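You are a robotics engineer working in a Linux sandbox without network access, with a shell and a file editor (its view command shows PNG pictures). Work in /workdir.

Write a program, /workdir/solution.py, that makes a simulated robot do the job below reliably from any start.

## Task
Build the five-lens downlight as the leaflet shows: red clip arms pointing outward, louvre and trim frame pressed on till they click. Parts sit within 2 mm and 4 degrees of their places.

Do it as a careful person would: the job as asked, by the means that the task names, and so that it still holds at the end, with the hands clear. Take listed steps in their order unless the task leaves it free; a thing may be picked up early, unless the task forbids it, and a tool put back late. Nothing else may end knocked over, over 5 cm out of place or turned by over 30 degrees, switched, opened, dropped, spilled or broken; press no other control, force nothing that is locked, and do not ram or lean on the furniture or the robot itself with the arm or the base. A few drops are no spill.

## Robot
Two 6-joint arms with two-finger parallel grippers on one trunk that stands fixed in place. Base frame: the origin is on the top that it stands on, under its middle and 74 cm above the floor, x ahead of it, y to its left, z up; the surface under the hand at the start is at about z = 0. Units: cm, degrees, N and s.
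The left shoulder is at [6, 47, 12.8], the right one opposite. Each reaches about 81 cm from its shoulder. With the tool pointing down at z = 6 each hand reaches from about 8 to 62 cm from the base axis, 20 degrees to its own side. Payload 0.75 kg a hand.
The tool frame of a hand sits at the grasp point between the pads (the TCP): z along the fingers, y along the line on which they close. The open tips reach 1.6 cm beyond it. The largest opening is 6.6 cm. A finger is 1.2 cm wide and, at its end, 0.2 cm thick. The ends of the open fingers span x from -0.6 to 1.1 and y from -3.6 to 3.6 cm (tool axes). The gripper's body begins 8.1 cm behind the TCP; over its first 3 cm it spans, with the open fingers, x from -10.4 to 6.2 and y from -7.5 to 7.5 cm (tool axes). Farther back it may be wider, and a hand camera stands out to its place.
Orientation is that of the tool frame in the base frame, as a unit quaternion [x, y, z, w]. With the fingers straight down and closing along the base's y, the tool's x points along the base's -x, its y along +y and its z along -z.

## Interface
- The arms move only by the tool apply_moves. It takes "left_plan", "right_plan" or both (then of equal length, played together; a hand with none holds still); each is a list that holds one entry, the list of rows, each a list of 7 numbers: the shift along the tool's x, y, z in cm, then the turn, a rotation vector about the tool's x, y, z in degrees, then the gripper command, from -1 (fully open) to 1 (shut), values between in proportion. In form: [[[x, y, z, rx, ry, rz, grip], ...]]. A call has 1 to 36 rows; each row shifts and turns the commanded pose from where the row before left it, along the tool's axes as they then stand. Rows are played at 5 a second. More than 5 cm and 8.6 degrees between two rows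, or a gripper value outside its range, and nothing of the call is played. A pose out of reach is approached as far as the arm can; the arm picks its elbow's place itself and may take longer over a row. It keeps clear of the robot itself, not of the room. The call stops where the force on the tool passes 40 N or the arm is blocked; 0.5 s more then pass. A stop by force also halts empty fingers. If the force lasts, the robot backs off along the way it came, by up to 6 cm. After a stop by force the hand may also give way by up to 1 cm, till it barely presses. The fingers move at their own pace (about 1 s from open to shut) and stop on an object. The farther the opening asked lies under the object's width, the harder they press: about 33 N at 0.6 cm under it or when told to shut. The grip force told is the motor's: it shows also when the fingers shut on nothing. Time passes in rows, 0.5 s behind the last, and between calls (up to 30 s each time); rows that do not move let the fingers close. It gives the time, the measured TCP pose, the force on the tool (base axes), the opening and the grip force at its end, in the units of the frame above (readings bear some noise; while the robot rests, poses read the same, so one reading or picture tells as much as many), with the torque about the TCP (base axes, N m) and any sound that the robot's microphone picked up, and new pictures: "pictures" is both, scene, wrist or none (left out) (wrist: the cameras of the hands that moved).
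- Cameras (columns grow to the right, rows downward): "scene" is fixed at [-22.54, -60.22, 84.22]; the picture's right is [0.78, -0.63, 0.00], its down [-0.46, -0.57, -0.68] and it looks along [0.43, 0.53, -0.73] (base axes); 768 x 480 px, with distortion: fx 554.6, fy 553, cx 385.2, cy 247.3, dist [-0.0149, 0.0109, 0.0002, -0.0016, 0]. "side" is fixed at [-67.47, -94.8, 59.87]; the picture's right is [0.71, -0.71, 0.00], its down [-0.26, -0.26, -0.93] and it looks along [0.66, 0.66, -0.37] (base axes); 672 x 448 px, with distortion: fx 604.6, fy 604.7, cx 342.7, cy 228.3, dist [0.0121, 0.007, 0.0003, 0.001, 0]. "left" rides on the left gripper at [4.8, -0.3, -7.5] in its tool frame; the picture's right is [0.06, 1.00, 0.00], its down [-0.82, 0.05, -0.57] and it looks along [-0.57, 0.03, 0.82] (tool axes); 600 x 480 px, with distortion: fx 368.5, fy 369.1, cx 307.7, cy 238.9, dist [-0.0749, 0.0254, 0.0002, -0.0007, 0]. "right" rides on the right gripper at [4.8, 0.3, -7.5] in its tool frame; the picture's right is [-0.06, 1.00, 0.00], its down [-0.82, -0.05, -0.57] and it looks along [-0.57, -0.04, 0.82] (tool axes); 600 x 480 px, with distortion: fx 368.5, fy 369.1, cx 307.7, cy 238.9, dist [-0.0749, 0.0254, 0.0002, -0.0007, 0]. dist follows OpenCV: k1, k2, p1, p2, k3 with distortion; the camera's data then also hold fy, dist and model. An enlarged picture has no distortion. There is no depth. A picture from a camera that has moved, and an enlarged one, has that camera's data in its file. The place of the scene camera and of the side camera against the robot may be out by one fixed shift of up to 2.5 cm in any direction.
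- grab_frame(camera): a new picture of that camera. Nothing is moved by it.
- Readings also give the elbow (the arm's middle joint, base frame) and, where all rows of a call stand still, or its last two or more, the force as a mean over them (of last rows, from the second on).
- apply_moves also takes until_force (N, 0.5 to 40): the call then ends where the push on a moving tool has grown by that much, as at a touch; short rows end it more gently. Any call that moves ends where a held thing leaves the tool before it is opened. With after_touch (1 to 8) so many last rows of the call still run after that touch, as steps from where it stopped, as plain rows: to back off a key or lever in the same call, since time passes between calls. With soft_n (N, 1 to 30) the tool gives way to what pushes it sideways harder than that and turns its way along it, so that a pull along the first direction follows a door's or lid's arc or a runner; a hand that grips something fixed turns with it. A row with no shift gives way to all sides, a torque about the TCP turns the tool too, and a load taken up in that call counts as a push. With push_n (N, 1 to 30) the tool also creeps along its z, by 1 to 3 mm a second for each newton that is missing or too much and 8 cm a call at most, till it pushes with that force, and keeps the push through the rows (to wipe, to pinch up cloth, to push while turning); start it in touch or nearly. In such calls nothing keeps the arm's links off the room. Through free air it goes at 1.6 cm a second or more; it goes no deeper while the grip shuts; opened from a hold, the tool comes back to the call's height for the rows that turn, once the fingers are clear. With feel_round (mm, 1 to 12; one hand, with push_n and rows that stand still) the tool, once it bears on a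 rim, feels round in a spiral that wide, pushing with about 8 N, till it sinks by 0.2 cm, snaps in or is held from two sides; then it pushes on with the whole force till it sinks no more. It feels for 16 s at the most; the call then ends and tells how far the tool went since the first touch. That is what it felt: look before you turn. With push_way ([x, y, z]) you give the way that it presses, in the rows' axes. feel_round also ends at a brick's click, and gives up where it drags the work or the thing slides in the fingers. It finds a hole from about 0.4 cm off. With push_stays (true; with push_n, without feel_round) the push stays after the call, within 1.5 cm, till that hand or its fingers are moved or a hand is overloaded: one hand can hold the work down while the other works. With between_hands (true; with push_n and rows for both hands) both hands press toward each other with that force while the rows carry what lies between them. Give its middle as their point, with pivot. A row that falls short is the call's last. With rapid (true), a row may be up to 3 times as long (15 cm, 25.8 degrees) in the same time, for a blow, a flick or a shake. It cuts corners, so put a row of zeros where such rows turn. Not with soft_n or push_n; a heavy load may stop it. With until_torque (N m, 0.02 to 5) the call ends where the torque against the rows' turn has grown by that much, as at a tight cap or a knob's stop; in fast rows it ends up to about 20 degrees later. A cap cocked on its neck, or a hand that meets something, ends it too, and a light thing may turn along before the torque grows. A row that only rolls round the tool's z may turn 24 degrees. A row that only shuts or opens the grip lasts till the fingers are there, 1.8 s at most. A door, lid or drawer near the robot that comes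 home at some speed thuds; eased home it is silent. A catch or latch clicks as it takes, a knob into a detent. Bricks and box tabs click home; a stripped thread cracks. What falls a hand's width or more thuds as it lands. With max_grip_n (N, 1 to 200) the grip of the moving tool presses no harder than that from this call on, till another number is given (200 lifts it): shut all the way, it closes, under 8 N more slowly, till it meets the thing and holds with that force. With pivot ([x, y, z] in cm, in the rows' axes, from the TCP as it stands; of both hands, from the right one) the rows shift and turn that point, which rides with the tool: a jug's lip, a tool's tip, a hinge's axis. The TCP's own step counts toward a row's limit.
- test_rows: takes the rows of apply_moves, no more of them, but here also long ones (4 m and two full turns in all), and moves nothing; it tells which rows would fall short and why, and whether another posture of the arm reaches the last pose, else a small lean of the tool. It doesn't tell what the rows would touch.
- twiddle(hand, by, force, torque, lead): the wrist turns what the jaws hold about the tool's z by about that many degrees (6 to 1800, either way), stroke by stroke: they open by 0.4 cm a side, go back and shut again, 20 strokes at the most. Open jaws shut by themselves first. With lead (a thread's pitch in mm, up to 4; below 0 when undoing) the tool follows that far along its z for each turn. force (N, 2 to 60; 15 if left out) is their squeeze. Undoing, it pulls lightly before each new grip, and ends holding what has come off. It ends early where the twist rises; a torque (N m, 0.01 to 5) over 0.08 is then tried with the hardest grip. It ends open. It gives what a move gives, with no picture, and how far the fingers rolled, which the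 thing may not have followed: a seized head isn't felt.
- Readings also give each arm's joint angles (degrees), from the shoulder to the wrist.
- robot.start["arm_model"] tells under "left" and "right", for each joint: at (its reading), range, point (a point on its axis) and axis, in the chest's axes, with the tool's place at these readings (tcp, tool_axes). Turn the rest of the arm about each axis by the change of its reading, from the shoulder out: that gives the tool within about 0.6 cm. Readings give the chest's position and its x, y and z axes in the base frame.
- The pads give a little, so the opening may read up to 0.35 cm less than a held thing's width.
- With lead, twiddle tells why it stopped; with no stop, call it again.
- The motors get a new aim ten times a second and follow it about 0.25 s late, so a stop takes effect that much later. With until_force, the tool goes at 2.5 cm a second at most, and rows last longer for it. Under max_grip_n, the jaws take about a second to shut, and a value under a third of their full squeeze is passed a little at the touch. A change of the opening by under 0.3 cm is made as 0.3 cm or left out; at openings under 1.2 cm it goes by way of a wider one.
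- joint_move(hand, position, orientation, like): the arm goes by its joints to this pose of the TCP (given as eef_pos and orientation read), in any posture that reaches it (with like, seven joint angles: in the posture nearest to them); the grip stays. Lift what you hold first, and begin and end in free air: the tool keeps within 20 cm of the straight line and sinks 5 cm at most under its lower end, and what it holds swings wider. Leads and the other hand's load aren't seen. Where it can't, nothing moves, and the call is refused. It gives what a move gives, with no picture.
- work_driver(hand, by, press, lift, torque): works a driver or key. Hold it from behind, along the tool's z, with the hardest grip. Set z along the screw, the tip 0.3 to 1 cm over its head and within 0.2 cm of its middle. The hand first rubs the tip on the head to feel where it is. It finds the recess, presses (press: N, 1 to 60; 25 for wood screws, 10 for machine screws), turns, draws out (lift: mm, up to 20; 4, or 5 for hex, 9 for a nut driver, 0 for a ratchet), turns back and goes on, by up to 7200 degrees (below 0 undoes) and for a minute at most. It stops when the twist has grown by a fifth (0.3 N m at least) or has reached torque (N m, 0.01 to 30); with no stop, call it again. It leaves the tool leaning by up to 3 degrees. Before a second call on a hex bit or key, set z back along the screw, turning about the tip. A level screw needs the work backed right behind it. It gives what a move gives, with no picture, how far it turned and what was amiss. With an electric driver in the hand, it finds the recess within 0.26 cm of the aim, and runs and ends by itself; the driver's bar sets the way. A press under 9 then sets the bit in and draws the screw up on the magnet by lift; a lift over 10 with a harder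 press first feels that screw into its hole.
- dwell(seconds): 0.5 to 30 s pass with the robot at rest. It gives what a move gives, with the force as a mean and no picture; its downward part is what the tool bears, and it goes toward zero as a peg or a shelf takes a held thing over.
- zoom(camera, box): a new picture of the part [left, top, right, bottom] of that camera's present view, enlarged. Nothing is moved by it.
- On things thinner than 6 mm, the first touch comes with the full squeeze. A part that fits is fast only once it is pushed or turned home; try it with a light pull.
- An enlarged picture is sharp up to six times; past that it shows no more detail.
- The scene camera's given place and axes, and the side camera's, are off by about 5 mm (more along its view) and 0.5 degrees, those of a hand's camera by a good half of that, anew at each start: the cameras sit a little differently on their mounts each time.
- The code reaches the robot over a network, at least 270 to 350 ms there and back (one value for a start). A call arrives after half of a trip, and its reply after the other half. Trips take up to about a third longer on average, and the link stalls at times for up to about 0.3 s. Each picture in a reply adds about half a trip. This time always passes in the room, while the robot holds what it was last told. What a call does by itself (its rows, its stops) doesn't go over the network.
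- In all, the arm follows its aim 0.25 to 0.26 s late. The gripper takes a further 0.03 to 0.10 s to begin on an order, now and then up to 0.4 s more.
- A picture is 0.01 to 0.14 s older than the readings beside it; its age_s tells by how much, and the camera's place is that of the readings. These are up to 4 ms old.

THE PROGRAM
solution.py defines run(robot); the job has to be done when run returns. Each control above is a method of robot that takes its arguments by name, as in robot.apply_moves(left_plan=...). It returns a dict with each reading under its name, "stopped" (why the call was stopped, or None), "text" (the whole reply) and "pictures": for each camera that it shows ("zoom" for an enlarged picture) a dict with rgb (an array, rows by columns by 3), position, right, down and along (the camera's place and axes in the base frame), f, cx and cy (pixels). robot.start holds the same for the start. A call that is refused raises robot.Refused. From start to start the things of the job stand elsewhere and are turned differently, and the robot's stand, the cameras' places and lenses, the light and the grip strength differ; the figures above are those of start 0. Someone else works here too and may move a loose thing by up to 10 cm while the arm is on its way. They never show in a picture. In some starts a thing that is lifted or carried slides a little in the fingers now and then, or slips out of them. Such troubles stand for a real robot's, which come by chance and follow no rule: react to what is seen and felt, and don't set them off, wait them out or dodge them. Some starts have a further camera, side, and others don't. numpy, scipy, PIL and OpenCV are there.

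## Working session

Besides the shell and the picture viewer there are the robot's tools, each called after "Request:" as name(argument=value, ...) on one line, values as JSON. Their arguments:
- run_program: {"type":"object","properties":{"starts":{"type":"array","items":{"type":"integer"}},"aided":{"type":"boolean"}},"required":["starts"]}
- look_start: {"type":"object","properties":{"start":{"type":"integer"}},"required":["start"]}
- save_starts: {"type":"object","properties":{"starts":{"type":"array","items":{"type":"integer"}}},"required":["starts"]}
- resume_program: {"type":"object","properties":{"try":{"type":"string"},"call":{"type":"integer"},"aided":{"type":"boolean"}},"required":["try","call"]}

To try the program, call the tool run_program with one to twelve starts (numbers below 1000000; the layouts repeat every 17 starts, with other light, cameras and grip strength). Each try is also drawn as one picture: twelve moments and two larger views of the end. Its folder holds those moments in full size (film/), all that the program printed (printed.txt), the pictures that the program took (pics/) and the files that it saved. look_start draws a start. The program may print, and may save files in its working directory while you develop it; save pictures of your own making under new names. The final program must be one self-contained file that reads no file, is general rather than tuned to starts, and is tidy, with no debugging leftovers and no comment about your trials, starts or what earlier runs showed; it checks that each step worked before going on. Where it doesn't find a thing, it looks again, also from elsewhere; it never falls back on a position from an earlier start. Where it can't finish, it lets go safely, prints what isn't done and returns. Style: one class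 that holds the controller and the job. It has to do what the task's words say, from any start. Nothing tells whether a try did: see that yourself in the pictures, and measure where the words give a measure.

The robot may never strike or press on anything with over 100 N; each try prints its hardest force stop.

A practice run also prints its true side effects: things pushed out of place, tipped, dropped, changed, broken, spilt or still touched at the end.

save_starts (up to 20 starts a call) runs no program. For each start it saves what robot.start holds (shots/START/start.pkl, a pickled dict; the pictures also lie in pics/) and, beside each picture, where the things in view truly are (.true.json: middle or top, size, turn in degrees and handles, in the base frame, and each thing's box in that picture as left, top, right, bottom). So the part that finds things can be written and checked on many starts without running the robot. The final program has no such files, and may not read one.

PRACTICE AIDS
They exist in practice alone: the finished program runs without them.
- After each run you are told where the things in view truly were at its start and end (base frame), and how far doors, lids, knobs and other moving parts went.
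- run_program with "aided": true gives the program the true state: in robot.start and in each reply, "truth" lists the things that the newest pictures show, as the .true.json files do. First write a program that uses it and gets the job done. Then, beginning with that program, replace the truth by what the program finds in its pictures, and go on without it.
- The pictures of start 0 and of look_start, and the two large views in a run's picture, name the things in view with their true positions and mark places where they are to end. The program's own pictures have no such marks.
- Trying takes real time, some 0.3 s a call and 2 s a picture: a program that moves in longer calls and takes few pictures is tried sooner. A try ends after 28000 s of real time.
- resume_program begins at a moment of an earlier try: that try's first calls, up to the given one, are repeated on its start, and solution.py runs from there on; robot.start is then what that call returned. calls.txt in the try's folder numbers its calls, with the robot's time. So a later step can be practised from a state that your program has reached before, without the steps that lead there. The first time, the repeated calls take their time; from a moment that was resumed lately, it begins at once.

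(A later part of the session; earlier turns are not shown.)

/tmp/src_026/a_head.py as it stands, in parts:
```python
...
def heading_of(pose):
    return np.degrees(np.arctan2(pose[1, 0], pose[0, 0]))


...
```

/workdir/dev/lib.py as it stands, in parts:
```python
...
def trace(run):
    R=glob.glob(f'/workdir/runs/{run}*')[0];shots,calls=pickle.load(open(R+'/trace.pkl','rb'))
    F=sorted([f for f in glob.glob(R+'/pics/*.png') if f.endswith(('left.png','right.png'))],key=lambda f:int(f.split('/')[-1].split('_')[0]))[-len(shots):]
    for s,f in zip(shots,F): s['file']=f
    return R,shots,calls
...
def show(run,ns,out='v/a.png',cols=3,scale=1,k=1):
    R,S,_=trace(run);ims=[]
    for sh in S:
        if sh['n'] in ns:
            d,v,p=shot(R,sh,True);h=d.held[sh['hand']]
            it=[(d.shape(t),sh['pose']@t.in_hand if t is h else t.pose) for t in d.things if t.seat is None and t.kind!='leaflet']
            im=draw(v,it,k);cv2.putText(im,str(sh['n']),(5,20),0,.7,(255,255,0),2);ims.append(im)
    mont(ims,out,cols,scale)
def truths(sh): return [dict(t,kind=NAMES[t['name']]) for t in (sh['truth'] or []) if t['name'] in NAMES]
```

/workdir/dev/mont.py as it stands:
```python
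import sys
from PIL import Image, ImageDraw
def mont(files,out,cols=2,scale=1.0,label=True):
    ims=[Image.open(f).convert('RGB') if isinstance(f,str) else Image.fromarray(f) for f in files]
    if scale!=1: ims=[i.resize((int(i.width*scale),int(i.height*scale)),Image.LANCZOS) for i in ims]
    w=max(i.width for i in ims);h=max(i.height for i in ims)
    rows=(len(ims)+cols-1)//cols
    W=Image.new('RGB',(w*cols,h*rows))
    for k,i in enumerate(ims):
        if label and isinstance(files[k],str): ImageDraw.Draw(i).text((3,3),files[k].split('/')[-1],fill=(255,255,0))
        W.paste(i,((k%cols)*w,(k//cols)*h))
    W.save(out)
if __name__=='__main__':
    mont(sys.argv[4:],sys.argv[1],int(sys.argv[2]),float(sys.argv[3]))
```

```bash
cd /workdir && cat dev/src/h_job.py
```

```text
    # ---- handling parts

    def choose_grasp(self, hand, thing, extra):
        """The best grasp, given an extra cost for each.  The thing's pose is turned to suit it."""
        poses = thing.pose @ symmetries(thing.kind)
        choices = grasps(thing.kind)[0]
        swing = np.abs(posture(hand, poses[:, None] @ choices) - self.joints(hand)).max(-1)
        cost = self.pick_costs(hand, thing) + extra + np.nan_to_num(swing) / 60
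        if cost.min() == np.inf:
            raise Setback(f"the {thing.kind} cannot be gripped as planned")
        row, column = np.unravel_index(cost.argmin(), cost.shape)
        thing.pose = poses[row]
        return choices[column]

    def balk(self, hand, pose, penalty):
        """Make poses like this one less attractive from now on."""
        self.balked.append((hand, posture(hand, pose), penalty))

    def approach(self, hand, thing, extra):
        """Bring the open hand above a thing, look at it, and return the grasp for it."""
        self.make_way_for(hand)
        self.opening[hand] = min(WIDTH[thing.kind] + PLAY, FULL_GAP)
        thing.seen_by = None
        for _ in range(8):
            grasp = self.choose_grasp(hand, thing, extra)
            line = thing.pose @ grasp @ np.array([shift(z=z) for z in np.linspace(APPROACH, -0.6, 6)])
            if thing.seen_by and norm(between(self.pose(hand), line[0]) / [1, 1, 1, 5, 5, 5]) < 3.5:
                postures = posture(hand, line)
                if np.isfinite(postures).all() and self.passable(hand, postures):
                    return grasp
                self.balk(hand, thing.pose @ grasp, 60)
            elif self.travel(hand, line[0]):
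                if thing not in self.take_stock(hand):
                    self.lose(thing)
                    view = self.view(hand, self.state["pictures"][hand])
                    self.note(thing.kind, self.track(view, thing, 30), thing)
                thing.seen_by = hand
            else:
                self.balk(hand, thing.pose @ grasp, 30)
        raise Setback(f"there is no way to the {thing.kind}")

    def over_carrier(self, pose):
        """How far the fingertips of a hand at this pose are above the top of the lens carrier."""
        tips = box(-0.505, 0.505, -1.3, 1.3, 0, 0)
        return carry(inv(self.body.pose) @ pose, tips)[:, 2].min() - CARRIER_TOP

    def pick(self, hand, thing, extra=0.0):
        """Pick a thing up, steering the fingers round it by the hand's camera."""
        kind, grasp = thing.kind, self.approach(hand, thing, extra)
        self.log("grasp", seen_from(np.eye(4), grasp))
        astray = kind == "lens" and self.on_body(thing.pose)

        def goal(height=0.0):
            pose = thing.pose @ grasp
            return shift(z=astray * max(0.35 - self.over_carrier(pose), 0)) @ pose @ shift(z=height)

        self.balk(hand, goal(), 8)  # taken back once the grasp holds
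        for height in (3.0, 0.7):
            self.reach(hand, goal(height), 0.12)
            self.note(kind, self.track(self.look(hand), thing), thing)
        self.settle(hand, goal(0.35), 0.06, 4)
        if self.lower(hand, goal(), 0.15 if astray else 0.3) > 0.45:
            raise Setback(f"the fingers are blocked beside the {kind}")
        self.set_opening(hand, WIDTH[kind] - 1.0)
        thing.in_hand, thing.misses, self.held[hand] = inv(self.pose(hand)) @ thing.pose, 0, thing
        excess = self.gap(hand) - WIDTH[kind] + 0.1
        if excess < 0.2:
            thing.in_hand = squared(kind, thing.in_hand)
        if not -0.4 < excess < (0.1 if astray else 0.4 + 2 * abs(grasp[2, 1])):
            self.let_go(hand)
            raise Setback(f"the fingers missed the {kind}")
        self.glide(hand, shift(z=5) @ self.pose(hand), 1.0)
        self.check_hold(hand, self.grab(hand))
        self.balked.pop()
        self.last_seen = []

    def lose(self, thing):
        """Strike a thing off the list, and remember where to look for it first."""
        self.last_seen = [thing.pose[:2, 3]]
        thing.seen_by = None
        if thing in self.things:
            self.things.remove(thing)

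    def let_go(self, hand):
        """Open the fingers a little and lift them clear."""
        part, self.held[hand] = self.held[hand], None
        self.note(part.kind, self.pose(hand) @ part.in_hand, part)
        self.set_opening(hand, max(WIDTH[part.kind], self.gap(hand)) + 0.9)
        self.glide(hand, shift(z=2.5) @ self.pose(hand), 0.6, rest=0)
        self.glide(hand, shift(z=4.5) @ self.pose(hand))

    def lower(self, hand, goal, stride=0.3):
        """Step down to goal, or until something bears the hand.  Returns the height that is left."""
        owed, free_aim = 0.0, self.aim[hand]
        while owed < 0.6:
            error = between(self.pose(hand), goal)
            height = -error[2]
            if height < 0.06:
                return height
            error[2] = -min(height + 0.03, stride)
            error[3:5] -= np.clip(error[3:5], -0.4, 0.4)
            if not self.nudge(hand, error * np.r_[[owed < 0.2] * 2, 1, [owed < 0.2] * 3]):
                raise Setback("the arm was stopped")
            sunk = height - (self.pose(hand) - goal)[2, 3]
            owed = max(owed - error[2] - 1.3 * sunk, 0.0)
            if sunk > 0.08:
                free_aim = self.aim[hand]
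        self.play(hand, [free_aim])
        return (self.pose(hand) - goal)[2, 3]

    def press(self, hand, most, sink):
        """Push straight down, harder and harder up to most newtons, until it clicks or the hand
        has sunk by sink."""
        start, nominal, top = self.aim[hand], self.joints(hand), self.pose(hand)
        give = -np.degrees(np.degrees(jacobian(hand, nominal)[2]) / 100 / STIFFNESS)  # per newton
        trim, clicks = np.zeros(6), self.clicks
        for force in range(4, most + 1, 2):
            if not self.play(hand, [start + give * force + trim]):
                return
            self.log("press", force, between(top, self.pose(hand)), self.state[f"{hand}_wrist_force"])
            if self.clicks > clicks or (top - self.pose(hand))[2, 3] > sink:
                break
            drift = ((self.pose(hand) - top) @ inv(WRIST_TO_PINCH))[:2, 3]
            trim += posture(hand, shift(*-drift) @ top) - nominal
        self.play(hand, np.linspace(self.aim[hand], start, 4)[1:])

    def press_home(self, part):
        """Press with both fingertips on the rim of a part that lies on its seat."""
        top = symmetries(part.kind) @ shift(z=shape_of(part.kind).high[2])
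        touches = (top[:, None] @ turn(Y, [0, 6, -6, 12, -12])).reshape(-1, 4, 4)
        costs = np.array([self.pose_costs(hand, part.pose @ touches, self.assembly()) for hand in HANDS])
        row, column = np.unravel_index(costs.argmin(), costs.shape)
        hand, touch, clicks = HANDS[row], touches[column], self.clicks
        self.see_body(hand)
        self.opening[hand] = PRESSED[part.kind]
        if not self.travel(hand, part.pose @ touch @ shift(z=6)):
            raise Setback(f"there is no way to the {part.kind}")
        for height in (3.0, 0.6):
            self.note("body", self.track(self.look(hand), self.body, 21))
            self.reach(hand, part.pose @ touch @ shift(z=height), 0.1)
        self.lower(hand, shift(z=-0.5) @ part.pose @ touch)
        self.press(hand, 36, 0.5)
        self.glide(hand, shift(z=5) @ self.pose(hand), 1.0)
        part.fast = self.clicks > clicks
        self.inspect(hand, [part])
        if not part.fast:
            raise Setback(f"the {part.kind} did not click")

    def set_down(self, hand, pose):
        """Stand the held part on the table at pose."""
        part = self.held[hand]
        if not self.travel(hand, shift(z=7) @ pose @ inv(part.in_hand)):
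            self.balk(hand, pose @ inv(part.in_hand), 30)
            raise Setback(f"there is no way to set the {part.kind} down")
        self.take_stock(hand)
        self.check_hold(hand, self.state["pictures"][hand], strict=False)
        under = self.known("kit") * int(on_stands(part.kind, pose))
        if self.clearance(placed_balls(pose, part_balls(part.kind)), under, floor=-9) < 0.3:
            raise Setback("something is in the way")
        goal = pose @ inv(part.in_hand)
        self.reach(hand, shift(z=1.2) @ goal, 0.3)
        self.lower(hand, shift(z=-1.5) @ goal)
        self.let_go(hand)
        part.seen_by = None

    def over_seat(self, hand, seat, aside=0.0, height=0.0):
        """The hand's pose when its part is that far beside and above a seat."""
        return self.body.pose @ seat @ shift(0, aside, height) @ inv(self.held[hand].in_hand)

    def line_up(self, hand, seat):
        """Find the body exactly, and bring the held part over a seat.  The part hides its seat,
        so the body is seen from both sides, which also cancels errors in the hand's heading."""
        aside = sidestep(self.held[hand].kind)
        if not self.travel(hand, self.over_seat(hand, seat, aside, HOVER + 3.5)):
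            self.balk(hand, self.over_seat(hand, seat, height=HOVER), 30)
            raise Setback("there is no way to the body")
        fits = []
        for y in (None, aside, -aside):
            if y:
                self.reach(hand, self.over_seat(hand, seat, y, HOVER), 0.3)
            picture = self.grab(hand)
            self.check_hold(hand, picture)
            self.body.seen_by = None
            fits.append(self.track(self.view(hand, picture), self.body, spread=(1.0, 2.0)))
            self.note("body", fits[-1]).seen_by = hand
        self.log("two sides", seen_from(fits[1], fits[2]))
        self.note("body", moved(fits[1], between(fits[1], fits[2]) / 2))
        self.reach(hand, self.over_seat(hand, seat, height=HOVER), 0.2)

    def place(self, hand, seat):
        """Put the held part into a seat, given in the body's frame, and let go of it."""
        part, kind, clicks = self.held[hand], self.held[hand].kind, self.clicks
        self.line_up(hand, seat)
        for _ in range(3):
            self.reach(hand, self.over_seat(hand, seat, height=ENTRY[kind] + 0.5), 0.05, 0.8)
            if not self.check_hold(hand, self.grab(hand)):
                break
        self.log("entry", between(self.pose(hand), self.over_seat(hand, seat)))
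        if kind == "lens":  # it is let go before the fingertips touch the carrier and jolt the others
            goal = self.over_seat(hand, seat, height=max(0.15 - self.over_carrier(self.over_seat(hand, seat)), 0.55))
            if self.lower(hand, shift(z=0.1) @ goal, 0.2) < 0.1:
                self.settle(hand, goal, 0.1, 4)
        else:
            self.lower(hand, self.over_seat(hand, seat, height=-0.15))
        self.check_hold(hand, self.grab(hand))
        error = seen_from(self.body.pose @ seat, self.pose(hand) @ part.in_hand)
        self.log("lowered", error)
        if error[2] + 0.12 * abs(error[4]) * (kind not in SMALL) > ENTRY[kind] - 0.15:
            self.glide(hand, shift(z=4) @ self.pose(hand), 0.8)
            part.misses += 1
            raise Setback(f"the {kind} did not go in")
        if kind in PRESSED and self.clicks == clicks:
            self.press(hand, 28, 0.25)
        self.let_go(hand)
        part.fast = kind in PRESSED and self.clicks > clicks
        self.set_seat(part, seat)

    # ---- checking

    def set_seat(self, part, seat):
        """Record that a part is in a seat, or with None, that it is not."""
        part.seat = seat
        self.product = assembled([thing for thing in self.things if thing.seat is not None])
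        self.note("body", self.body.pose)

    def side_view(self, hand, steep=20, anew=False):
        """A view of the body from the side; with anew, from somewhere else than last time."""
        target = standing(*self.body.pose[:2, 3], heading_of(self.body.pose), 3.0)
        if not self.face(hand, target, 20, steep, across=True, anew=anew):
            raise Setback("there is no way to look at the body")
        return self.look(hand)

    def see_body(self, hand):
        """Find the body with a hand's camera."""
        for _ in range(3):
            if not self.search(["body"], self.last_seen):
                break
            body, view = self.body, self.side_view(hand)
            try:
                self.note("body", self.track(view, body, 15 if body.seen_by == hand else 45))
                body.seen_by = hand
                return
            except Setback:
                if body not in self.take_stock(hand):
                    self.lose(body)
        raise Setback("the body cannot be seen")

    def judge(self, view, part):
        """How much a view speaks for a part being in its seat (above 0) or against it, and
        the pose that the part has otherwise, if it is seen at all."""
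        shape = shape_of(part.kind)
        rest = assembled([thing for thing in self.things if thing.seat is not None and thing is not part])
        others = [(rest, self.body.pose)]
        found = fit(view, shape, part.pose, others, spread=(0.1, 0.5) if part.kind == "lens" else (0.3, 3.0))
        limits = np.array([0.25, 0.25, 0.45 if part.kind in PRESSED else 0.3, 5, 6, 5])
        error = np.abs(seen_from(part.pose, found.pose) / limits).max()
        if found.share < 0.4:
            return 0.0, None
        score = min(found.support - 0.48, 0.3 * (1 - error))
        self.log("judge", part.kind, round(found.support, 2), round(found.share, 2), seen_from(part.pose, found.pose))
        if part.kind == "lens":
            wedged = locate(view, shape, part.pose @ WEDGED, 3, others, keep=4, reaches=(3, 2, 2), spread=(0.1, 4))
            self.log("   wedged", round(wedged.support, 2))
            score = min(score, found.support - wedged.support + 0.03)
            found = wedged
        return score, found.pose if found.support > 0.48 else None

    def inspect(self, hand, parts, doubt=0.0):
        """Check that parts sit in their seats, if need be from two sides, and unseat those that don't."""
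        body, scores, poses = self.body, dict.fromkeys(parts, -doubt), {}
        steep = 50 if any(part.kind == "lens" for part in parts) else 20
        for anew in (False, True):
            view, rest = self.side_view(hand, steep, anew), [
                thing for thing in self.things if thing.seat is not None and thing not in parts]
            guesses = variants(view, body.pose, (-2, 0, 2), (-0.03, 0, 0.03))
            seen = locate(view, self.product, guesses, 15 if body.seen_by == hand else 45)
            if seen.support < 0.55:
                seen = max(seen, locate(view, assembled(rest), guesses, 45), key=lambda found: found.support)
            self.log("inspect", round(seen.support, 2))
            if seen.support < 0.38:
                self.see_body(hand)
                continue
            self.note("body", seen.pose).seen_by = hand
            for part in parts:
                score, poses[part] = self.judge(view, part)
                scores[part] += score + part.fast
            parts = [part for part in parts if scores[part] < 0.08 * (not anew)]
            if not parts:
                return
        for part in parts:
            self.set_seat(part, None)
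            if poses.get(part) is None:
                self.lose(part)
            else:
                part.pose = poses[part]
        raise Setback(f"the {parts[0].kind} does not sit right")

    # ---- the job

    def free_seats(self, kind):
        taken = [thing.seat[:3, 3] for thing in self.things if thing.kind == kind and thing.seat is not None]
        return [seat for seat in SEATS[kind] if all(norm(seat[:3, 3] - place) > 1 for place in taken)]

    def to_do(self):
        return [kind for kind in SEATS for _ in self.free_seats(kind)]

    def set_up_body(self):
        """Leave the body where the arms can work on it, or clear such a place and carry it there.
        Returns whether it was moved."""
        body = self.body
        for _ in range(6):
            if body not in self.held.values():
                self.put_away()
            if not self.search(["body"], self.last_seen):
                raise Setback("the body was not found")
            site, blockers = self.choose_site()
            self.log("site", None if site is None else (site[:2, 3], heading_of(site)), [b.kind for b in blockers])
            self.site = body.pose if site is None else site
            if site is None:
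                return False
            if not blockers:
                break
            self.pick(min(HANDS, key=lambda hand: self.pick_costs(hand, blockers[0]).min()), blockers[0])
        else:
            raise Setback("the place for the body could not be cleared")
        if not self.holder():
            extra = {hand: self.moving_costs(hand, site) for hand in HANDS}
            hand = min(HANDS, key=lambda hand: (self.pick_costs(hand, body) + extra[hand]).min())
            self.pick(hand, body, extra[hand])
        hand, sites = self.holder(), site @ symmetries("body")
        self.set_down(hand, sites[self.pose_costs(hand, sites @ inv(body.in_hand), self.assembly()).argmin()])
        self.see_body(hand)
        return True

    def find(self, kind):
        """Make sure that a loose part of this kind is known, unless it has fallen into its seat."""
        if not self.known(kind) and self.last_seen and self.body in self.things:
            strays = [Thing(kind, self.body.pose @ seat) for seat in self.free_seats(kind)]
            for stray, seat in zip(strays, self.free_seats(kind)):
                self.things.append(stray)
                self.set_seat(stray, seat)
            places = self.last_seen
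            with suppress(Setback):
                self.inspect(self.body.seen_by or "left", strays, doubt=0.1)
            self.last_seen = places
        if self.free_seats(kind) and not self.search([kind, "body"], self.last_seen):
            raise Setback(f"no {kind} was found")

    def fetch(self, kind):
        """Pick up a part of this kind, if possible with a grasp that lets it be fitted, or else
        move the body first."""
        body, options = self.body, []
        fitting = {hand: np.min([self.direct_costs(hand, kind, body.pose @ seat)
                                 for seat in self.free_seats(kind)], 0) for hand in HANDS}
        astray = [thing for thing in self.known(kind) if self.on_body(thing.pose)]
        for hand, thing in product(HANDS, astray or self.known(kind)):
            extra = np.minimum(fitting[hand], 40)
            options.append(((self.pick_costs(hand, thing) + extra).min() - (body.seen_by == hand), hand, thing, extra))
        cost, hand, thing, extra = min(options, key=lambda option: option[0])
        awkward = min(costs.min() for costs in fitting.values()) > HOPELESS or kind == "board" and cost > 39
        if awkward and self.persist(self.set_up_body):
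            return
        self.log("fetch", kind, hand, round(cost, 1), thing.pose[:3, 3])
        if cost == np.inf:
            places = [thing.pose[:2, 3] for thing in self.known(kind)]
            self.search([kind] * (len(places) + 1), places)
            raise Setback(f"the {kind} is out of reach")
        if cost < 39 and body.seen_by != hand:
            self.see_body(hand)
        self.pick(hand, thing, extra)

    def add(self, kind):
        """Fit one part of this kind, by way of the table if it needs a new grasp."""
        for _ in range(5):
            if not self.holder():
                self.find(kind)
                if not self.free_seats(kind):
                    return
                self.fetch(kind)
            if not self.holder():
                continue
            hand, body = self.holder(), self.body
            part, seats = self.held[hand], self.free_seats(kind)
            grasp = inv(part.in_hand)
            self.log("in hand", seen_from(np.eye(4), grasp), self.gap(hand))
            usable = suits(kind, grasp, spare=1.0) and part.misses < 2
            if usable and body.seen_by != hand and min(
                    self.place_costs(hand, kind, body.pose @ seat, grasp[None]).min() for seat in seats) < HOPELESS:
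                self.see_body(hand)
            cost = np.array([self.place_costs(hand, kind, body.pose @ seat, grasp[None])[:, 0] for seat in seats])
            if usable and cost.min() < HOPELESS:
                cost += np.abs(symmetries(kind, True)[:, 0, 1]) * 3
                number, variant = np.unravel_index(cost.argmin(), cost.shape)
                self.place(hand, seats[number] @ symmetries(kind, True)[variant])
                last = kind in SMALL and not self.free_seats(kind)
                self.inspect(hand, [thing for thing in self.assembly() if thing is part or last and thing.kind in SMALL])
                return
            self.set_down(hand, self.choose_rest(hand, seats))
        raise Setback(f"no grasp of the {kind} lets it be fitted")

    def next_step(self):
        """Do what comes next in the leaflet's order, given what is done."""
        part = self.holder() and self.held[self.holder()]
        loose = [thing for thing in self.assembly() if thing.kind in PRESSED and not thing.fast]
        if part is self.body:
            self.set_up_body()
        elif part and part.kind != self.undone()[0]:
            self.put_away()
        elif loose:
            self.press_home(loose[0])
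        else:
            self.add(self.to_do()[0])

    def undone(self):
        return [thing.kind for thing in self.assembly() if thing.kind in PRESSED and not thing.fast] + self.to_do()

    def recover(self):
        """After a setback, lift the hands clear and forget what they no longer hold."""
        for hand in HANDS:
            part = self.held[hand]
            if self.dropped(hand):
                self.held[hand] = None
                self.lose(part)
                self.last_seen = [self.pose(hand)[:2, 3]]
            if self.pose(hand)[2, 3] < 9:
                self.glide(hand, shift(z=10 - self.pose(hand)[2, 3]) @ self.pose(hand), 1.0)

    def look_anew(self):
        """Forget the loose things, in case one of them was mistaken, and look for them again."""
        for thing in self.things:
            thing.evidence = 0.0
        self.things = [thing for thing in self.things if thing.kind not in SEATS or thing.seat is not None
                       or self.carried(thing) or self.on_body(thing.pose)]
        self.balked = []
        self.look_round()

    def persist(self, step, *arguments, tries=7):
        """Carry out a step, and try it again after a setback."""
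        for attempt in range(tries):
            try:
                if attempt == 4:
                    self.look_anew()
                return step(*arguments)
            except Setback as setback:
                print(f"Setback: {setback}.")
                self.recover()
                if attempt == tries - 1:
                    raise

    def put_away(self):
        """Set down whatever is still held, gently, wherever there is room."""
        hand = self.holder()
        if hand:
            self.set_down(hand, self.choose_rest(hand, []))

    def build(self):
        """Do the whole job, and say what is left undone if that proves impossible."""
        with suppress(Setback):
            self.persist(self.survey)
            self.persist(self.search, ["body"] + self.to_do())
            self.persist(self.set_up_body)
            for _ in range(30):
                if self.undone():
                    self.persist(self.next_step)
        with suppress(Setback):
            self.persist(self.put_away, tries=3)
        for hand in HANDS:
            self.park(hand)
        print("Not done: " + ", ".join(self.undone()) if self.undone() else "The downlight is built.")

    def log(self, *words):
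        pass


def run(robot):
    Downlight(robot).build()
```

```bash
cd /workdir && cat dev/lib.py dev/mk.sh dev/x_dev.py dev/sub.py; ls dev runs
```

```text
import os;os.environ['OPENBLAS_NUM_THREADS']='1'
import glob,pickle,json,sys,time
exec(compile(''.join(open(_f).read() for _f in sorted(glob.glob('/workdir/dev/src/*.py'))),'/workdir/solution.py','exec'))
sys.path.insert(0,'/workdir/dev')
from mont import mont
np.set_printoptions(precision=2,suppress=True,linewidth=170)
NAMES={'narrow downlight body':'body','wide led board':'board','lens carrier':'carrier','cone lens':'lens','spring clip':'clip','glare louvre':'louvre','trim frame':'trim','leaflet':'leaflet','kitting board':'kit'}
def truth(s,cams=('scene','side','left','right')):
    seen={}
    for c in cams:
        try: L=json.load(open(f'/workdir/shots/{s}/pics/000_{c}.true.json'))
        except FileNotFoundError: continue
        for t in (L if isinstance(L,list) else L['things']):
            if t['name'] in NAMES: seen[(t['name'],tuple(t['centre']))]=dict(t,kind=NAMES[t['name']])
    return list(seen.values())
def start(s): return pickle.load(open(f'/workdir/shots/{s}/start.pkl','rb'))
def draw(view,items,k=1,crop=None,gamma=.7):
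    im=cv2.resize((255*(view.rgb.clip(0,255)/255)**gamma*np.where(view.free>0,1,.6)[...,None]).astype(np.uint8),None,fx=k,fy=k,interpolation=cv2.INTER_CUBIC);al=[]
    for n,(sh,pose,*o) in enumerate(items):
        e=outline(view,sh,pose,o[0] if o else ())
        if len(e.points)==0: continue
        px=project(view,carry(pose,e.points));al.append(px)
        for u in px: cv2.circle(im,tuple(int(round(16*v)) for v in(u+.5)*k-.5),10,[(255,0,255),(0,0,255),(255,128,0)][n%3],-1,cv2.LINE_AA,4)
    if crop and al:
        al=np.vstack(al);a=np.maximum((al.min(0)-crop)*k,0).astype(int);b=((al.max(0)+crop)*k).astype(int);im=im[a[1]:b[1],a[0]:b[0]]
    return im
def pinch(D,c):
    P=shift(*D[c+'_eef_pos']);P[:3,:3]=Rotation.from_quat(D[c+'_orientation']).as_matrix();return P@TOOL_TO_PINCH
def survey(s):
    D,L=pickle.load(open(f'/workdir/runs/015_start{s}/survey.pkl','rb'));T=[dict(t,kind=NAMES[t['name']]) for t in D['truth'] if t['name'] in NAMES]
    V=[]
    for tag,c,p,st in L:
        v=make_view(p,camera_pose(p));v.picture=p
        if c in HANDS: v=masked(v,[carry(pinch(st,c),finger_corners(6.6,g,0,7.2)) for g in SIDES],20)
        v.cam=c;v.tag=tag;v.state=st;V.append(v)
    return T,V
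def diag(view,sh,pose,others=(),k=4,crop=10,gamma=.6,size=600):
    e=outline(view,sh,pose,others);px=project(view,carry(pose,e.points));off,st=edge_offsets(view,e,px,2);f=st*np.exp(-off**2)
    a=np.maximum(px.min(0)-crop,0).astype(int);b=(px.max(0)+crop).astype(int);sub=view.rgb[a[1]:b[1],a[0]:b[0]];k=min(size/max(sub.shape[:2]),10)
    im=cv2.resize((255*(sub.clip(0,255)/255)**gamma).astype(np.uint8),None,fx=k,fy=k,interpolation=cv2.INTER_CUBIC)
    for u,g in zip(px,f): cv2.circle(im,tuple(int(round(16*v)) for v in(u-a+.5)*k-.5),18,(255,0,255) if g>.5 else (255,255,0) if g>.1 else (0,80,255),-1,cv2.LINE_AA,4)
    return im
from PIL import Image
def trace(run):
    R=glob.glob(f'/workdir/runs/{run}*')[0];shots,calls=pickle.load(open(R+'/trace.pkl','rb'))
    F=sorted([f for f in glob.glob(R+'/pics/*.png') if f.endswith(('left.png','right.png'))],key=lambda f:int(f.split('/')[-1].split('_')[0]))[-len(shots):]
    for s,f in zip(shots,F): s['file']=f
    return R,shots,calls
def shot(R,sh,load=False):
    """rebuild a Downlight and its view at a picture"""
    f=sh['file'];p=dict(sh['picture'],rgb=np.array(Image.open(f).convert('RGB')))
    d=Downlight.__new__(Downlight);h=sh['hand'];d.things=[];d.held={k:None for k in HANDS};d.mount={h:sh['mount']};d.pose=lambda _:sh['pose'];d.gap=lambda _:sh['gap'];so=list(shape_of('body').solids)
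    for t in sh['things']:
        t=dict(t);hd=t.pop('held');th=Thing(**t);d.things.append(th)
        if hd: d.held[h]=th
        if th.kind=='body': d.body=th
        if th.seat is not None: so+=[(carry(th.seat,c),k) for c,k in shape_of(th.kind).solids]
    d.product=make_shape(so,.15) if len(so)>len(shape_of('body').solids) else shape_of('body')
    return d,d.view(h,p,load),p
def show(run,ns,out='v/a.png',cols=3,scale=1,k=1):
    R,S,_=trace(run);ims=[]
    for sh in S:
        if sh['n'] in ns:
            d,v,p=shot(R,sh,True);h=d.held[sh['hand']]
            it=[(d.shape(t),sh['pose']@t.in_hand if t is h else t.pose) for t in d.things if t.seat is None and t.kind!='leaflet']
            im=draw(v,it,k);cv2.putText(im,str(sh['n']),(5,20),0,.7,(255,255,0),2);ims.append(im)
    mont(ims,out,cols,scale)
def truths(sh): return [dict(t,kind=NAMES[t['name']]) for t in (sh['truth'] or []) if t['name'] in NAMES]
cd /workdir; cat dev/src/*.py dev/${1:-x_dev}.py > solution.py
if [ -n "$2" ]; then echo "CK='$(base64 -w0 $2)'" >> solution.py; else echo "CK=None" >> solution.py; fi
python3 -c "import solution"


import time, pickle
np.set_printoptions(precision=2,suppress=True,linewidth=190)
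NAMES={'narrow downlight body':'body','wide led board':'board','lens carrier':'carrier','cone lens':'lens','spring clip':'clip','glare louvre':'louvre','trim frame':'trim','leaflet':'leaflet','kitting board':'kit'}
PROF=0
import ctypes
cv2.setNumThreads(1)
class Spy:
    def __init__(s,robot): s.r=robot;s.n=0;s.start=robot.start;s.Refused=robot.Refused;s.d=None;s.calls=[]
    def __getattr__(s,k):
        def f(**kw):
            s.n+=1;o=getattr(s.r,k)(**kw);t=o.get('text','')
            s.calls.append((s.n,k,{a:b for a,b in o.items() if a!='pictures'},{h:s.d.aim[h].copy() for h in HANDS}))
            if k=='apply_moves' and (o['stopped'] or any(w in t.lower() for w in('sound','click','thud','out of reach','heard'))):
                s.d.log('REPLY',o['stopped'],[l[:150] for l in t.split('\n') if any(w in l.lower() for w in('sound','click','thud','reach','heard','stop'))])
            return o
        return f
def run(robot):
    spy=Spy(robot);d=Downlight(spy);spy.d=d;F=open('log.txt','w')
    def log(*w): print('%d %.0fs'%(spy.n,d.state.get('time_s',0)),*w,file=F,flush=True)
    d.log=log
    rec=d.recover
    def recover():
        import sys
        log('SETBACK',sys.exc_info()[1]);rec()
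    d.recover=recover
    add=d.add
    def add2(kind):
        pickle.dump({k:v for k,v in vars(d).items() if k in('offsets','doubt','aim','aim_known','slack','opening','mount','last_seen','balked','site')}|{'things':[dict(vars(t),held=[h for h in HANDS if d.held[h] is t]) for t in d.things]},open('ck_%d.pkl'%spy.n,'wb'));log('== add',kind);return add(kind)
    d.add=add2
    grab=d.grab;shots=[]
    def grab2(hand):
        p=grab(hand);shots.append(dict(n=spy.n,hand=hand,pose=d.pose(hand),gap=d.gap(hand),mount=d.mount.get(hand),things=[dict(vars(t),held=t is d.held[hand]) for t in d.things],picture={k:v for k,v in p.items() if k!='rgb'},truth=d.state.get('truth')));return p
    d.grab=grab2
    if CK:
        import base64
        c=pickle.loads(base64.b64decode(CK));T=c.pop('things');c.pop('held',0);c.pop('product',0);vars(d).update(c);so=list(d.product.solids)
        for t in T:
            hs=t.pop('held',[]);t=Thing(**t);d.things.append(t)
            for h in hs: d.held[h]=t
            if t.kind=='body': d.body=t
            if t.seat is not None:
                t.seat=min((s@y for s in SEATS[t.kind] for y in symmetries(t.kind,True)),key=lambda s:norm(s-t.seat));so+=[(carry(t.seat,a),k) for a,k in shape_of(t.kind).solids]
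        d.product=make_shape(so,.15);d.survey=lambda:None;se_=d.search;d.search=lambda *a:vars(d).pop("search");sub_=d.set_up_body
        def first(): d.set_up_body=sub_
        d.set_up_body=first
    if 'HOOK' in globals(): HOOK(d)
    import cProfile;pr=cProfile.Profile(time.process_time) if 0 else cProfile.Profile()
    try: pr.runcall(d.build) if PROF else d.build()
    finally:
        PROF and pr.dump_stats('prof.bin')
        log('cpu %.0f'%time.process_time());pickle.dump((shots,spy.calls),open('trace.pkl','wb'))
def sub(f,*pairs):
    p='/workdir/dev/src/'+f;s=open(p).read()
    for a,b in zip(pairs[::2],pairs[1::2]):
        assert s.count(a)==1,(f,a,s.count(a));s=s.replace(a,b)
    open(p,'w').write(s)
dev:
an1.py
an2.py
an3.py
an4.py
an5.py
an6.py
base0.py
dims.py
dims2.py
dims3.py
dims4.py
dims5.py
dims6.py
lib.py
mk.sh
mont.py
ortho.py
plot.py
src
sub.py
t_a.py
t_b.py
t_c.py
t_cal.py
t_cast.py
t_find.py
t_hold.py
t_insp.py
t_kin.py
t_leaf.py
t_lens.py
t_lower.py
t_map.py
t_model.py
t_place.py
t_plan.py
t_small.py
t_spot.py
vis0.py
x_dev.py
x_mast.py
x_survey.py
x_sync.py

runs:
002_start0
003_start0
004_start0
005_start0
006_start9
007_start9
008_start17
009_start17
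010_start17
011_start17
012_start0
012_start2
013_start2
014_start2
015_start24
015_start25
015_start30
015_start31
016_start24
016_start30
016_start31
017_start24
018_start11
019_start11
020_start11
021_start11
022_start11
023_start11
024_start18
024_start22
024_start25
024_start30
025_start18
025_start21
025_start22
025_start30
026_start18
026_start26
026_start27
026_start29
026_start30
026_start31
027_start18
028_start18
029_start34
029_start37
029_start40
029_start41
029_start42
029_start45
029_start48
029_start49
029_start50
```

```bash
cd /workdir && cp -r dev/src /tmp/src_029 && sed -n 1,90p runs/029_start48/log.txt | cut -c1-200; python3 -c "
exec(open('dev/lib.py').read())
R,S,C=trace('029_start48')
print([(s['n'],s['hand']) for s in S if s['n']<200])
for s in S:
    if 100<s['n']<175:
        print(s['n'],[(t['centre'],t.get('turn')) for t in truths(s) if t['kind']=='carrier'],[ (t['pose'][:3,3].round(1),round(heading_of(t['pose']))) for t in s['things'] if t['kind']=='carrier'])
"
```

```text
34 109s site (array([28., -3.]), np.float64(165.0)) []
40 139s grasp [0.   0.   0.55 0.   0.   0.  ]
42 148s   track body 0.84 [ 0.06  0.1  -0.08  0.2  -0.02 -0.28]
44 150s   track body 0.8 [ 0.04  0.04  0.03  0.07 -0.09 -0.07]
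52 162s   hold 0.58 0.71 [-0.    0.03 -0.02  0.73  0.3  -0.44]
55 169s   hold 0.58 0.58 [ 0.   -0.   -0.    0.   -0.03  0.01]
69 194s   track body 0.82 [ 0.12 -0.08  0.02 -0.62 -0.37  0.22]
69 194s == add board
69 194s fetch board left 1.6 [27.14 22.98  1.79]
74 206s   track body 0.83 [-1.22 -0.94  0.46 -0.01  0.27  2.44]
78 211s grasp [ 0.   0.  -0.5  0.   0.   0. ]
81 221s   track board 0.87 [-0.08  0.02 -0.04  0.38 -0.02  0.  ]
84 225s   track board 0.82 [-0.07 -0.02 -0.01 -0.19  0.23 -0.05]
92 237s   hold 0.71 0.81 [-0.   -0.04 -0.02 -1.23 -0.12 -0.1 ]
92 237s in hand [ 0.17  0.05 -0.58  1.23 -0.39  0.1 ] 2.49
95 243s   hold 0.82 0.82 [-0.   -0.    0.   -0.    0.01 -0.  ]
95 243s   track body 0.8 [-0.12  0.28  0.    0.2   0.63  0.47]
97 246s   hold 0.82 0.82 [ 0. -0.  0. -0.  0. -0.]
97 246s   track body 0.72 [ 0.02  0.03  0.02  0.07 -0.01 -0.18]
99 250s   hold 0.84 0.84 [-0.    0.   -0.   -0.    0.    0.01]
99 250s   track body 0.8 [ 0.13 -0.01  0.03  0.09  0.29 -0.19]
99 250s two sides [ 0.13 -0.01  0.03  0.09  0.29 -0.19]
112 266s   hold 0.74 0.74 [-0.    0.   -0.   -0.   -0.   -0.01]
112 266s entry [ 0.04  0.13 -1.74  0.18  0.11  0.13]
120 276s   hold 0.65 0.65 [-0.  0. -0. -0.  0.  0.]
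120 276s lowered [-0.08  0.1   0.63  0.04  0.12  0.03]
126 288s inspect 0.79
126 288s judge board 0.88 1.0 [-0.03  0.09  0.06 -0.4   0.05 -0.06]
126 288s == add carrier
126 288s fetch carrier right 49.3 [  2.93 -15.68  -0.02]
131 299s   track carrier 0.55 [-1.01 -0.36 -0.06  0.04  0.87 -2.15]
132 299s grasp [ -5.63   0.     0.31   0.   -20.     0.  ]
134 306s   track carrier 0.49 [-0.02  0.    0.04 -0.13 -0.71 -0.22]
137 310s   track carrier 0.47 [-0.02  0.02  0.01  0.23 -0.32 -0.13]
146 323s SETBACK the fingers missed the carrier
147 325s == add carrier
147 325s fetch carrier right 49.0 [  3.76 -14.81  -0.05]
151 333s grasp [ 5.55  0.    0.35  0.   30.    0.  ]
155 341s   track carrier 0.37 [-0.04  1.01  0.05 -0.37 -0.35  1.51]
155 341s SETBACK the carrier is not where it was
156 344s == add carrier
156 344s fetch carrier right 58.3 [  1.11 -15.72  -0.05]
159 348s SETBACK the carrier cannot be gripped as planned
160 356s == add carrier
160 356s fetch carrier left inf [ -7.18 -17.38  -0.04]
222 518s SETBACK the carrier is out of reach
248 607s == add carrier
248 607s fetch carrier left inf [ -7.07 -17.67  -0.08]
312 802s SETBACK the carrier is out of reach
312 802s == add carrier
312 802s fetch carrier left inf [ -6.98 -17.77  -0.1 ]
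374 1004s SETBACK the carrier is out of reach
374 1004s == add carrier
374 1004s fetch carrier left inf [ -7.09 -17.87  -0.12]
436 1190s SETBACK the carrier is out of reach
438 1200s cpu 526
[(4, 'left'), (8, 'right'), (11, 'right'), (14, 'right'), (17, 'right'), (20, 'right'), (25, 'left'), (28, 'left'), (31, 'left'), (34, 'left'), (39, 'right'), (42, 'right'), (44, 'right'), (52, 'right'), (55, 'right'), (69, 'right'), (74, 'left'), (77, 'left'), (81, 'left'), (84, 'left'), (92, 'left'), (95, 'left'), (97, 'left'), (99, 'left'), (112, 'left'), (120, 'left'), (126, 'left'), (131, 'right'), (134, 'right'), (137, 'right'), (150, 'right'), (155, 'right'), (159, 'right'), (163, 'right'), (169, 'left'), (172, 'left'), (175, 'left'), (178, 'left'), (181, 'left'), (184, 'left'), (187, 'left'), (190, 'left'), (193, 'left'), (198, 'right')]
112 [([2.0, -16.0, 0.7], None)] [(array([  2.9, -15.7,  -0. ]), 19)]
120 [([2.0, -16.0, 0.7], None)] [(array([  2.9, -15.7,  -0. ]), 19)]
126 [([2.0, -16.0, 0.7], None)] [(array([  2.9, -15.7,  -0. ]), 19)]
131 [([2.0, -16.0, 0.7], None)] [(array([  2.9, -15.7,  -0. ]), -161)]
134 [([2.0, -16.0, 0.7], None)] [(array([  3.8, -15. ,  -0.1]), -163)]
137 [([2.0, -16.0, 0.7], None)] [(array([  3.8, -15. ,  -0.1]), -163)]
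150 [([2.0, -16.0, 0.7], None)] [(array([  3.8, -14.8,  -0. ]), 16)]
155 [([-6.1, -17.7, 0.7], None)] [(array([  1.1, -15.7,  -0.1]), 17)]
159 [([-6.1, -17.7, 0.7], None)] [(array([  1.1, -15.7,  -0.1]), 17)]
163 [([-6.1, -17.7, 0.7], None)] [(array([ -7.2, -17.4,  -0. ]), 19)]
169 [([-6.1, -17.7, 0.7], None)] [(array([ -7.2, -17.4,  -0.2]), 19)]
172 [([-6.1, -17.7, 0.7], None)] [(array([ -7.2, -17.4,  -0.2]), 19)]
```

```bash
cd /workdir && python3 -c "
exec(open('dev/lib.py').read())
show('029_start48',[131,134,137,150,155,159],cols=3,scale=1)
R,S,C=trace('029_start48')
for c in C:
    if 126<c[0]<160: print(c[0],c[1],c[2].get('right_eef_pos'),c[2].get('right_finger_gap'),c[2].get('right_joint angles'),c[2].get('right_wrist_force'))
"
```

```text
127 test_rows None None None None
128 apply_moves [32.79, -47.23, 23.33] 6.57 [0.0, -17.6, 0.0, 107.4, -0.6, 89.6, -0.8] [-0.4, 0.6, 0.4]
129 test_rows None None None None
130 apply_moves [12.77, -12.86, 9.23] 3.97 [70.2, 11.6, 0.0, 104.1, 15.5, 78.1, 45.4] [-1.5, -7.1, 0.6]
131 apply_moves [12.77, -12.84, 9.23] 3.97 [70.2, 11.6, 0.0, 104.1, 15.5, 78.1, 45.4] [-2.4, -7.1, 0.3]
132 test_rows None None None None
133 apply_moves [11.33, -12.34, 4.13] 3.97 [72.6, 15.1, 0.0, 109.7, 16.8, 66.7, 46.9] [1.0, 1.5, 2.6]
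134 apply_moves [11.32, -12.36, 4.11] 3.97 [72.6, 15.2, 0.0, 109.7, 16.8, 66.7, 46.9] [1.9, 0.1, 2.4]
135 apply_moves [10.6, -12.78, 1.93] 3.97 [73.0, 17.0, 0.0, 112.2, 18.4, 62.9, 45.5] [0.8, 2.1, 2.6]
136 apply_moves [10.7, -12.72, 1.83] 3.97 [73.0, 17.2, 0.0, 112.2, 18.2, 62.7, 45.4] [-2.2, -5.4, 0.2]
137 apply_moves [10.72, -12.68, 1.85] 3.97 [73.0, 17.2, 0.0, 112.1, 18.2, 62.7, 45.4] [-2.4, -5.9, 0.4]
138 apply_moves [10.51, -12.77, 1.65] 3.97 [73.3, 17.3, 0.0, 112.4, 18.2, 62.4, 45.5] [2.5, 1.1, 2.8]
139 apply_moves [10.48, -12.86, 1.57] 3.97 [73.3, 17.4, 0.0, 112.5, 18.2, 62.5, 45.9] [-0.9, -0.7, 1.7]
140 apply_moves [10.69, -12.67, 1.67] 3.97 [73.1, 17.5, 0.0, 112.0, 18.2, 62.6, 45.6] [-1.8, -6.2, 1.6]
141 apply_moves [10.6, -12.89, 1.58] 3.97 [73.1, 17.5, 0.0, 112.3, 18.3, 62.8, 45.7] [0.2, -2.3, 1.5]
142 apply_moves [10.49, -12.81, 1.34] 3.95 [73.3, 17.8, 0.0, 112.5, 18.3, 62.1, 45.7] [2.0, 2.1, 5.9]
143 apply_moves [10.38, -12.65, 1.31] 1.67 [73.4, 17.8, 0.0, 112.4, 18.6, 61.9, 45.8] [1.3, -0.3, 5.3]
144 apply_moves [10.4, -12.78, 1.34] 3.53 [73.4, 17.8, 0.0, 112.4, 18.4, 62.1, 45.8] [0.5, 0.5, 1.0]
145 apply_moves [10.38, -12.68, 3.87] 3.55 [73.4, 14.9, 0.0, 111.0, 17.8, 66.2, 47.1] [-0.2, -0.2, -4.3]
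146 apply_moves [10.32, -12.56, 8.49] 3.55 [73.5, 10.4, 0.0, 107.3, 17.1, 73.9, 49.9] [0.4, 0.4, -6.0]
147 apply_moves [10.35, -12.47, 11.38] 3.55 [73.5, 7.9, 0.0, 104.6, 16.8, 78.2, 51.7] [0.0, -0.6, -4.3]
148 test_rows None None None None
149 apply_moves [11.06, -12.76, 8.79] 3.95 [68.7, 15.0, 0.0, 103.1, 22.9, 82.4, -134.8] [-3.2, -4.1, 0.4]
150 apply_moves [11.07, -12.75, 8.79] 3.95 [68.7, 15.0, 0.0, 103.1, 22.9, 82.4, -134.8] [-1.9, -4.6, 0.3]
151 test_rows None None None None
152 apply_moves [8.72, -13.42, 4.11] 3.95 [71.6, 17.0, 0.0, 110.4, 24.8, 72.0, -137.6] [1.1, 1.1, 2.9]
153 apply_moves [8.65, -13.31, 4.01] 3.95 [71.7, 17.3, 0.0, 110.2, 25.0, 72.0, -137.8] [-1.8, -7.6, 1.9]
154 apply_moves [8.78, -13.13, 4.05] 3.95 [71.7, 17.4, 0.0, 109.9, 25.0, 72.0, -137.8] [-2.9, -6.4, 0.7]
155 apply_moves [8.8, -13.1, 4.06] 3.95 [71.7, 17.4, 0.0, 109.8, 25.0, 72.0, -137.8] [-1.8, -6.0, 0.2]
156 apply_moves [8.82, -12.81, 11.23] 3.95 [71.7, 10.8, 0.0, 103.8, 24.0, 83.3, -132.6] [-0.3, -0.8, -4.3]
157 test_rows None None None None
158 apply_moves [12.83, -12.48, 7.64] 3.95 [63.8, 22.3, 0.0, 98.1, 27.1, 89.1, -140.7] [-4.7, -6.0, 0.2]
159 apply_moves [12.85, -12.46, 7.64] 3.95 [63.8, 22.3, 0.0, 98.1, 27.1, 89.1, -140.7] [-3.6, -6.9, 0.7]
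```

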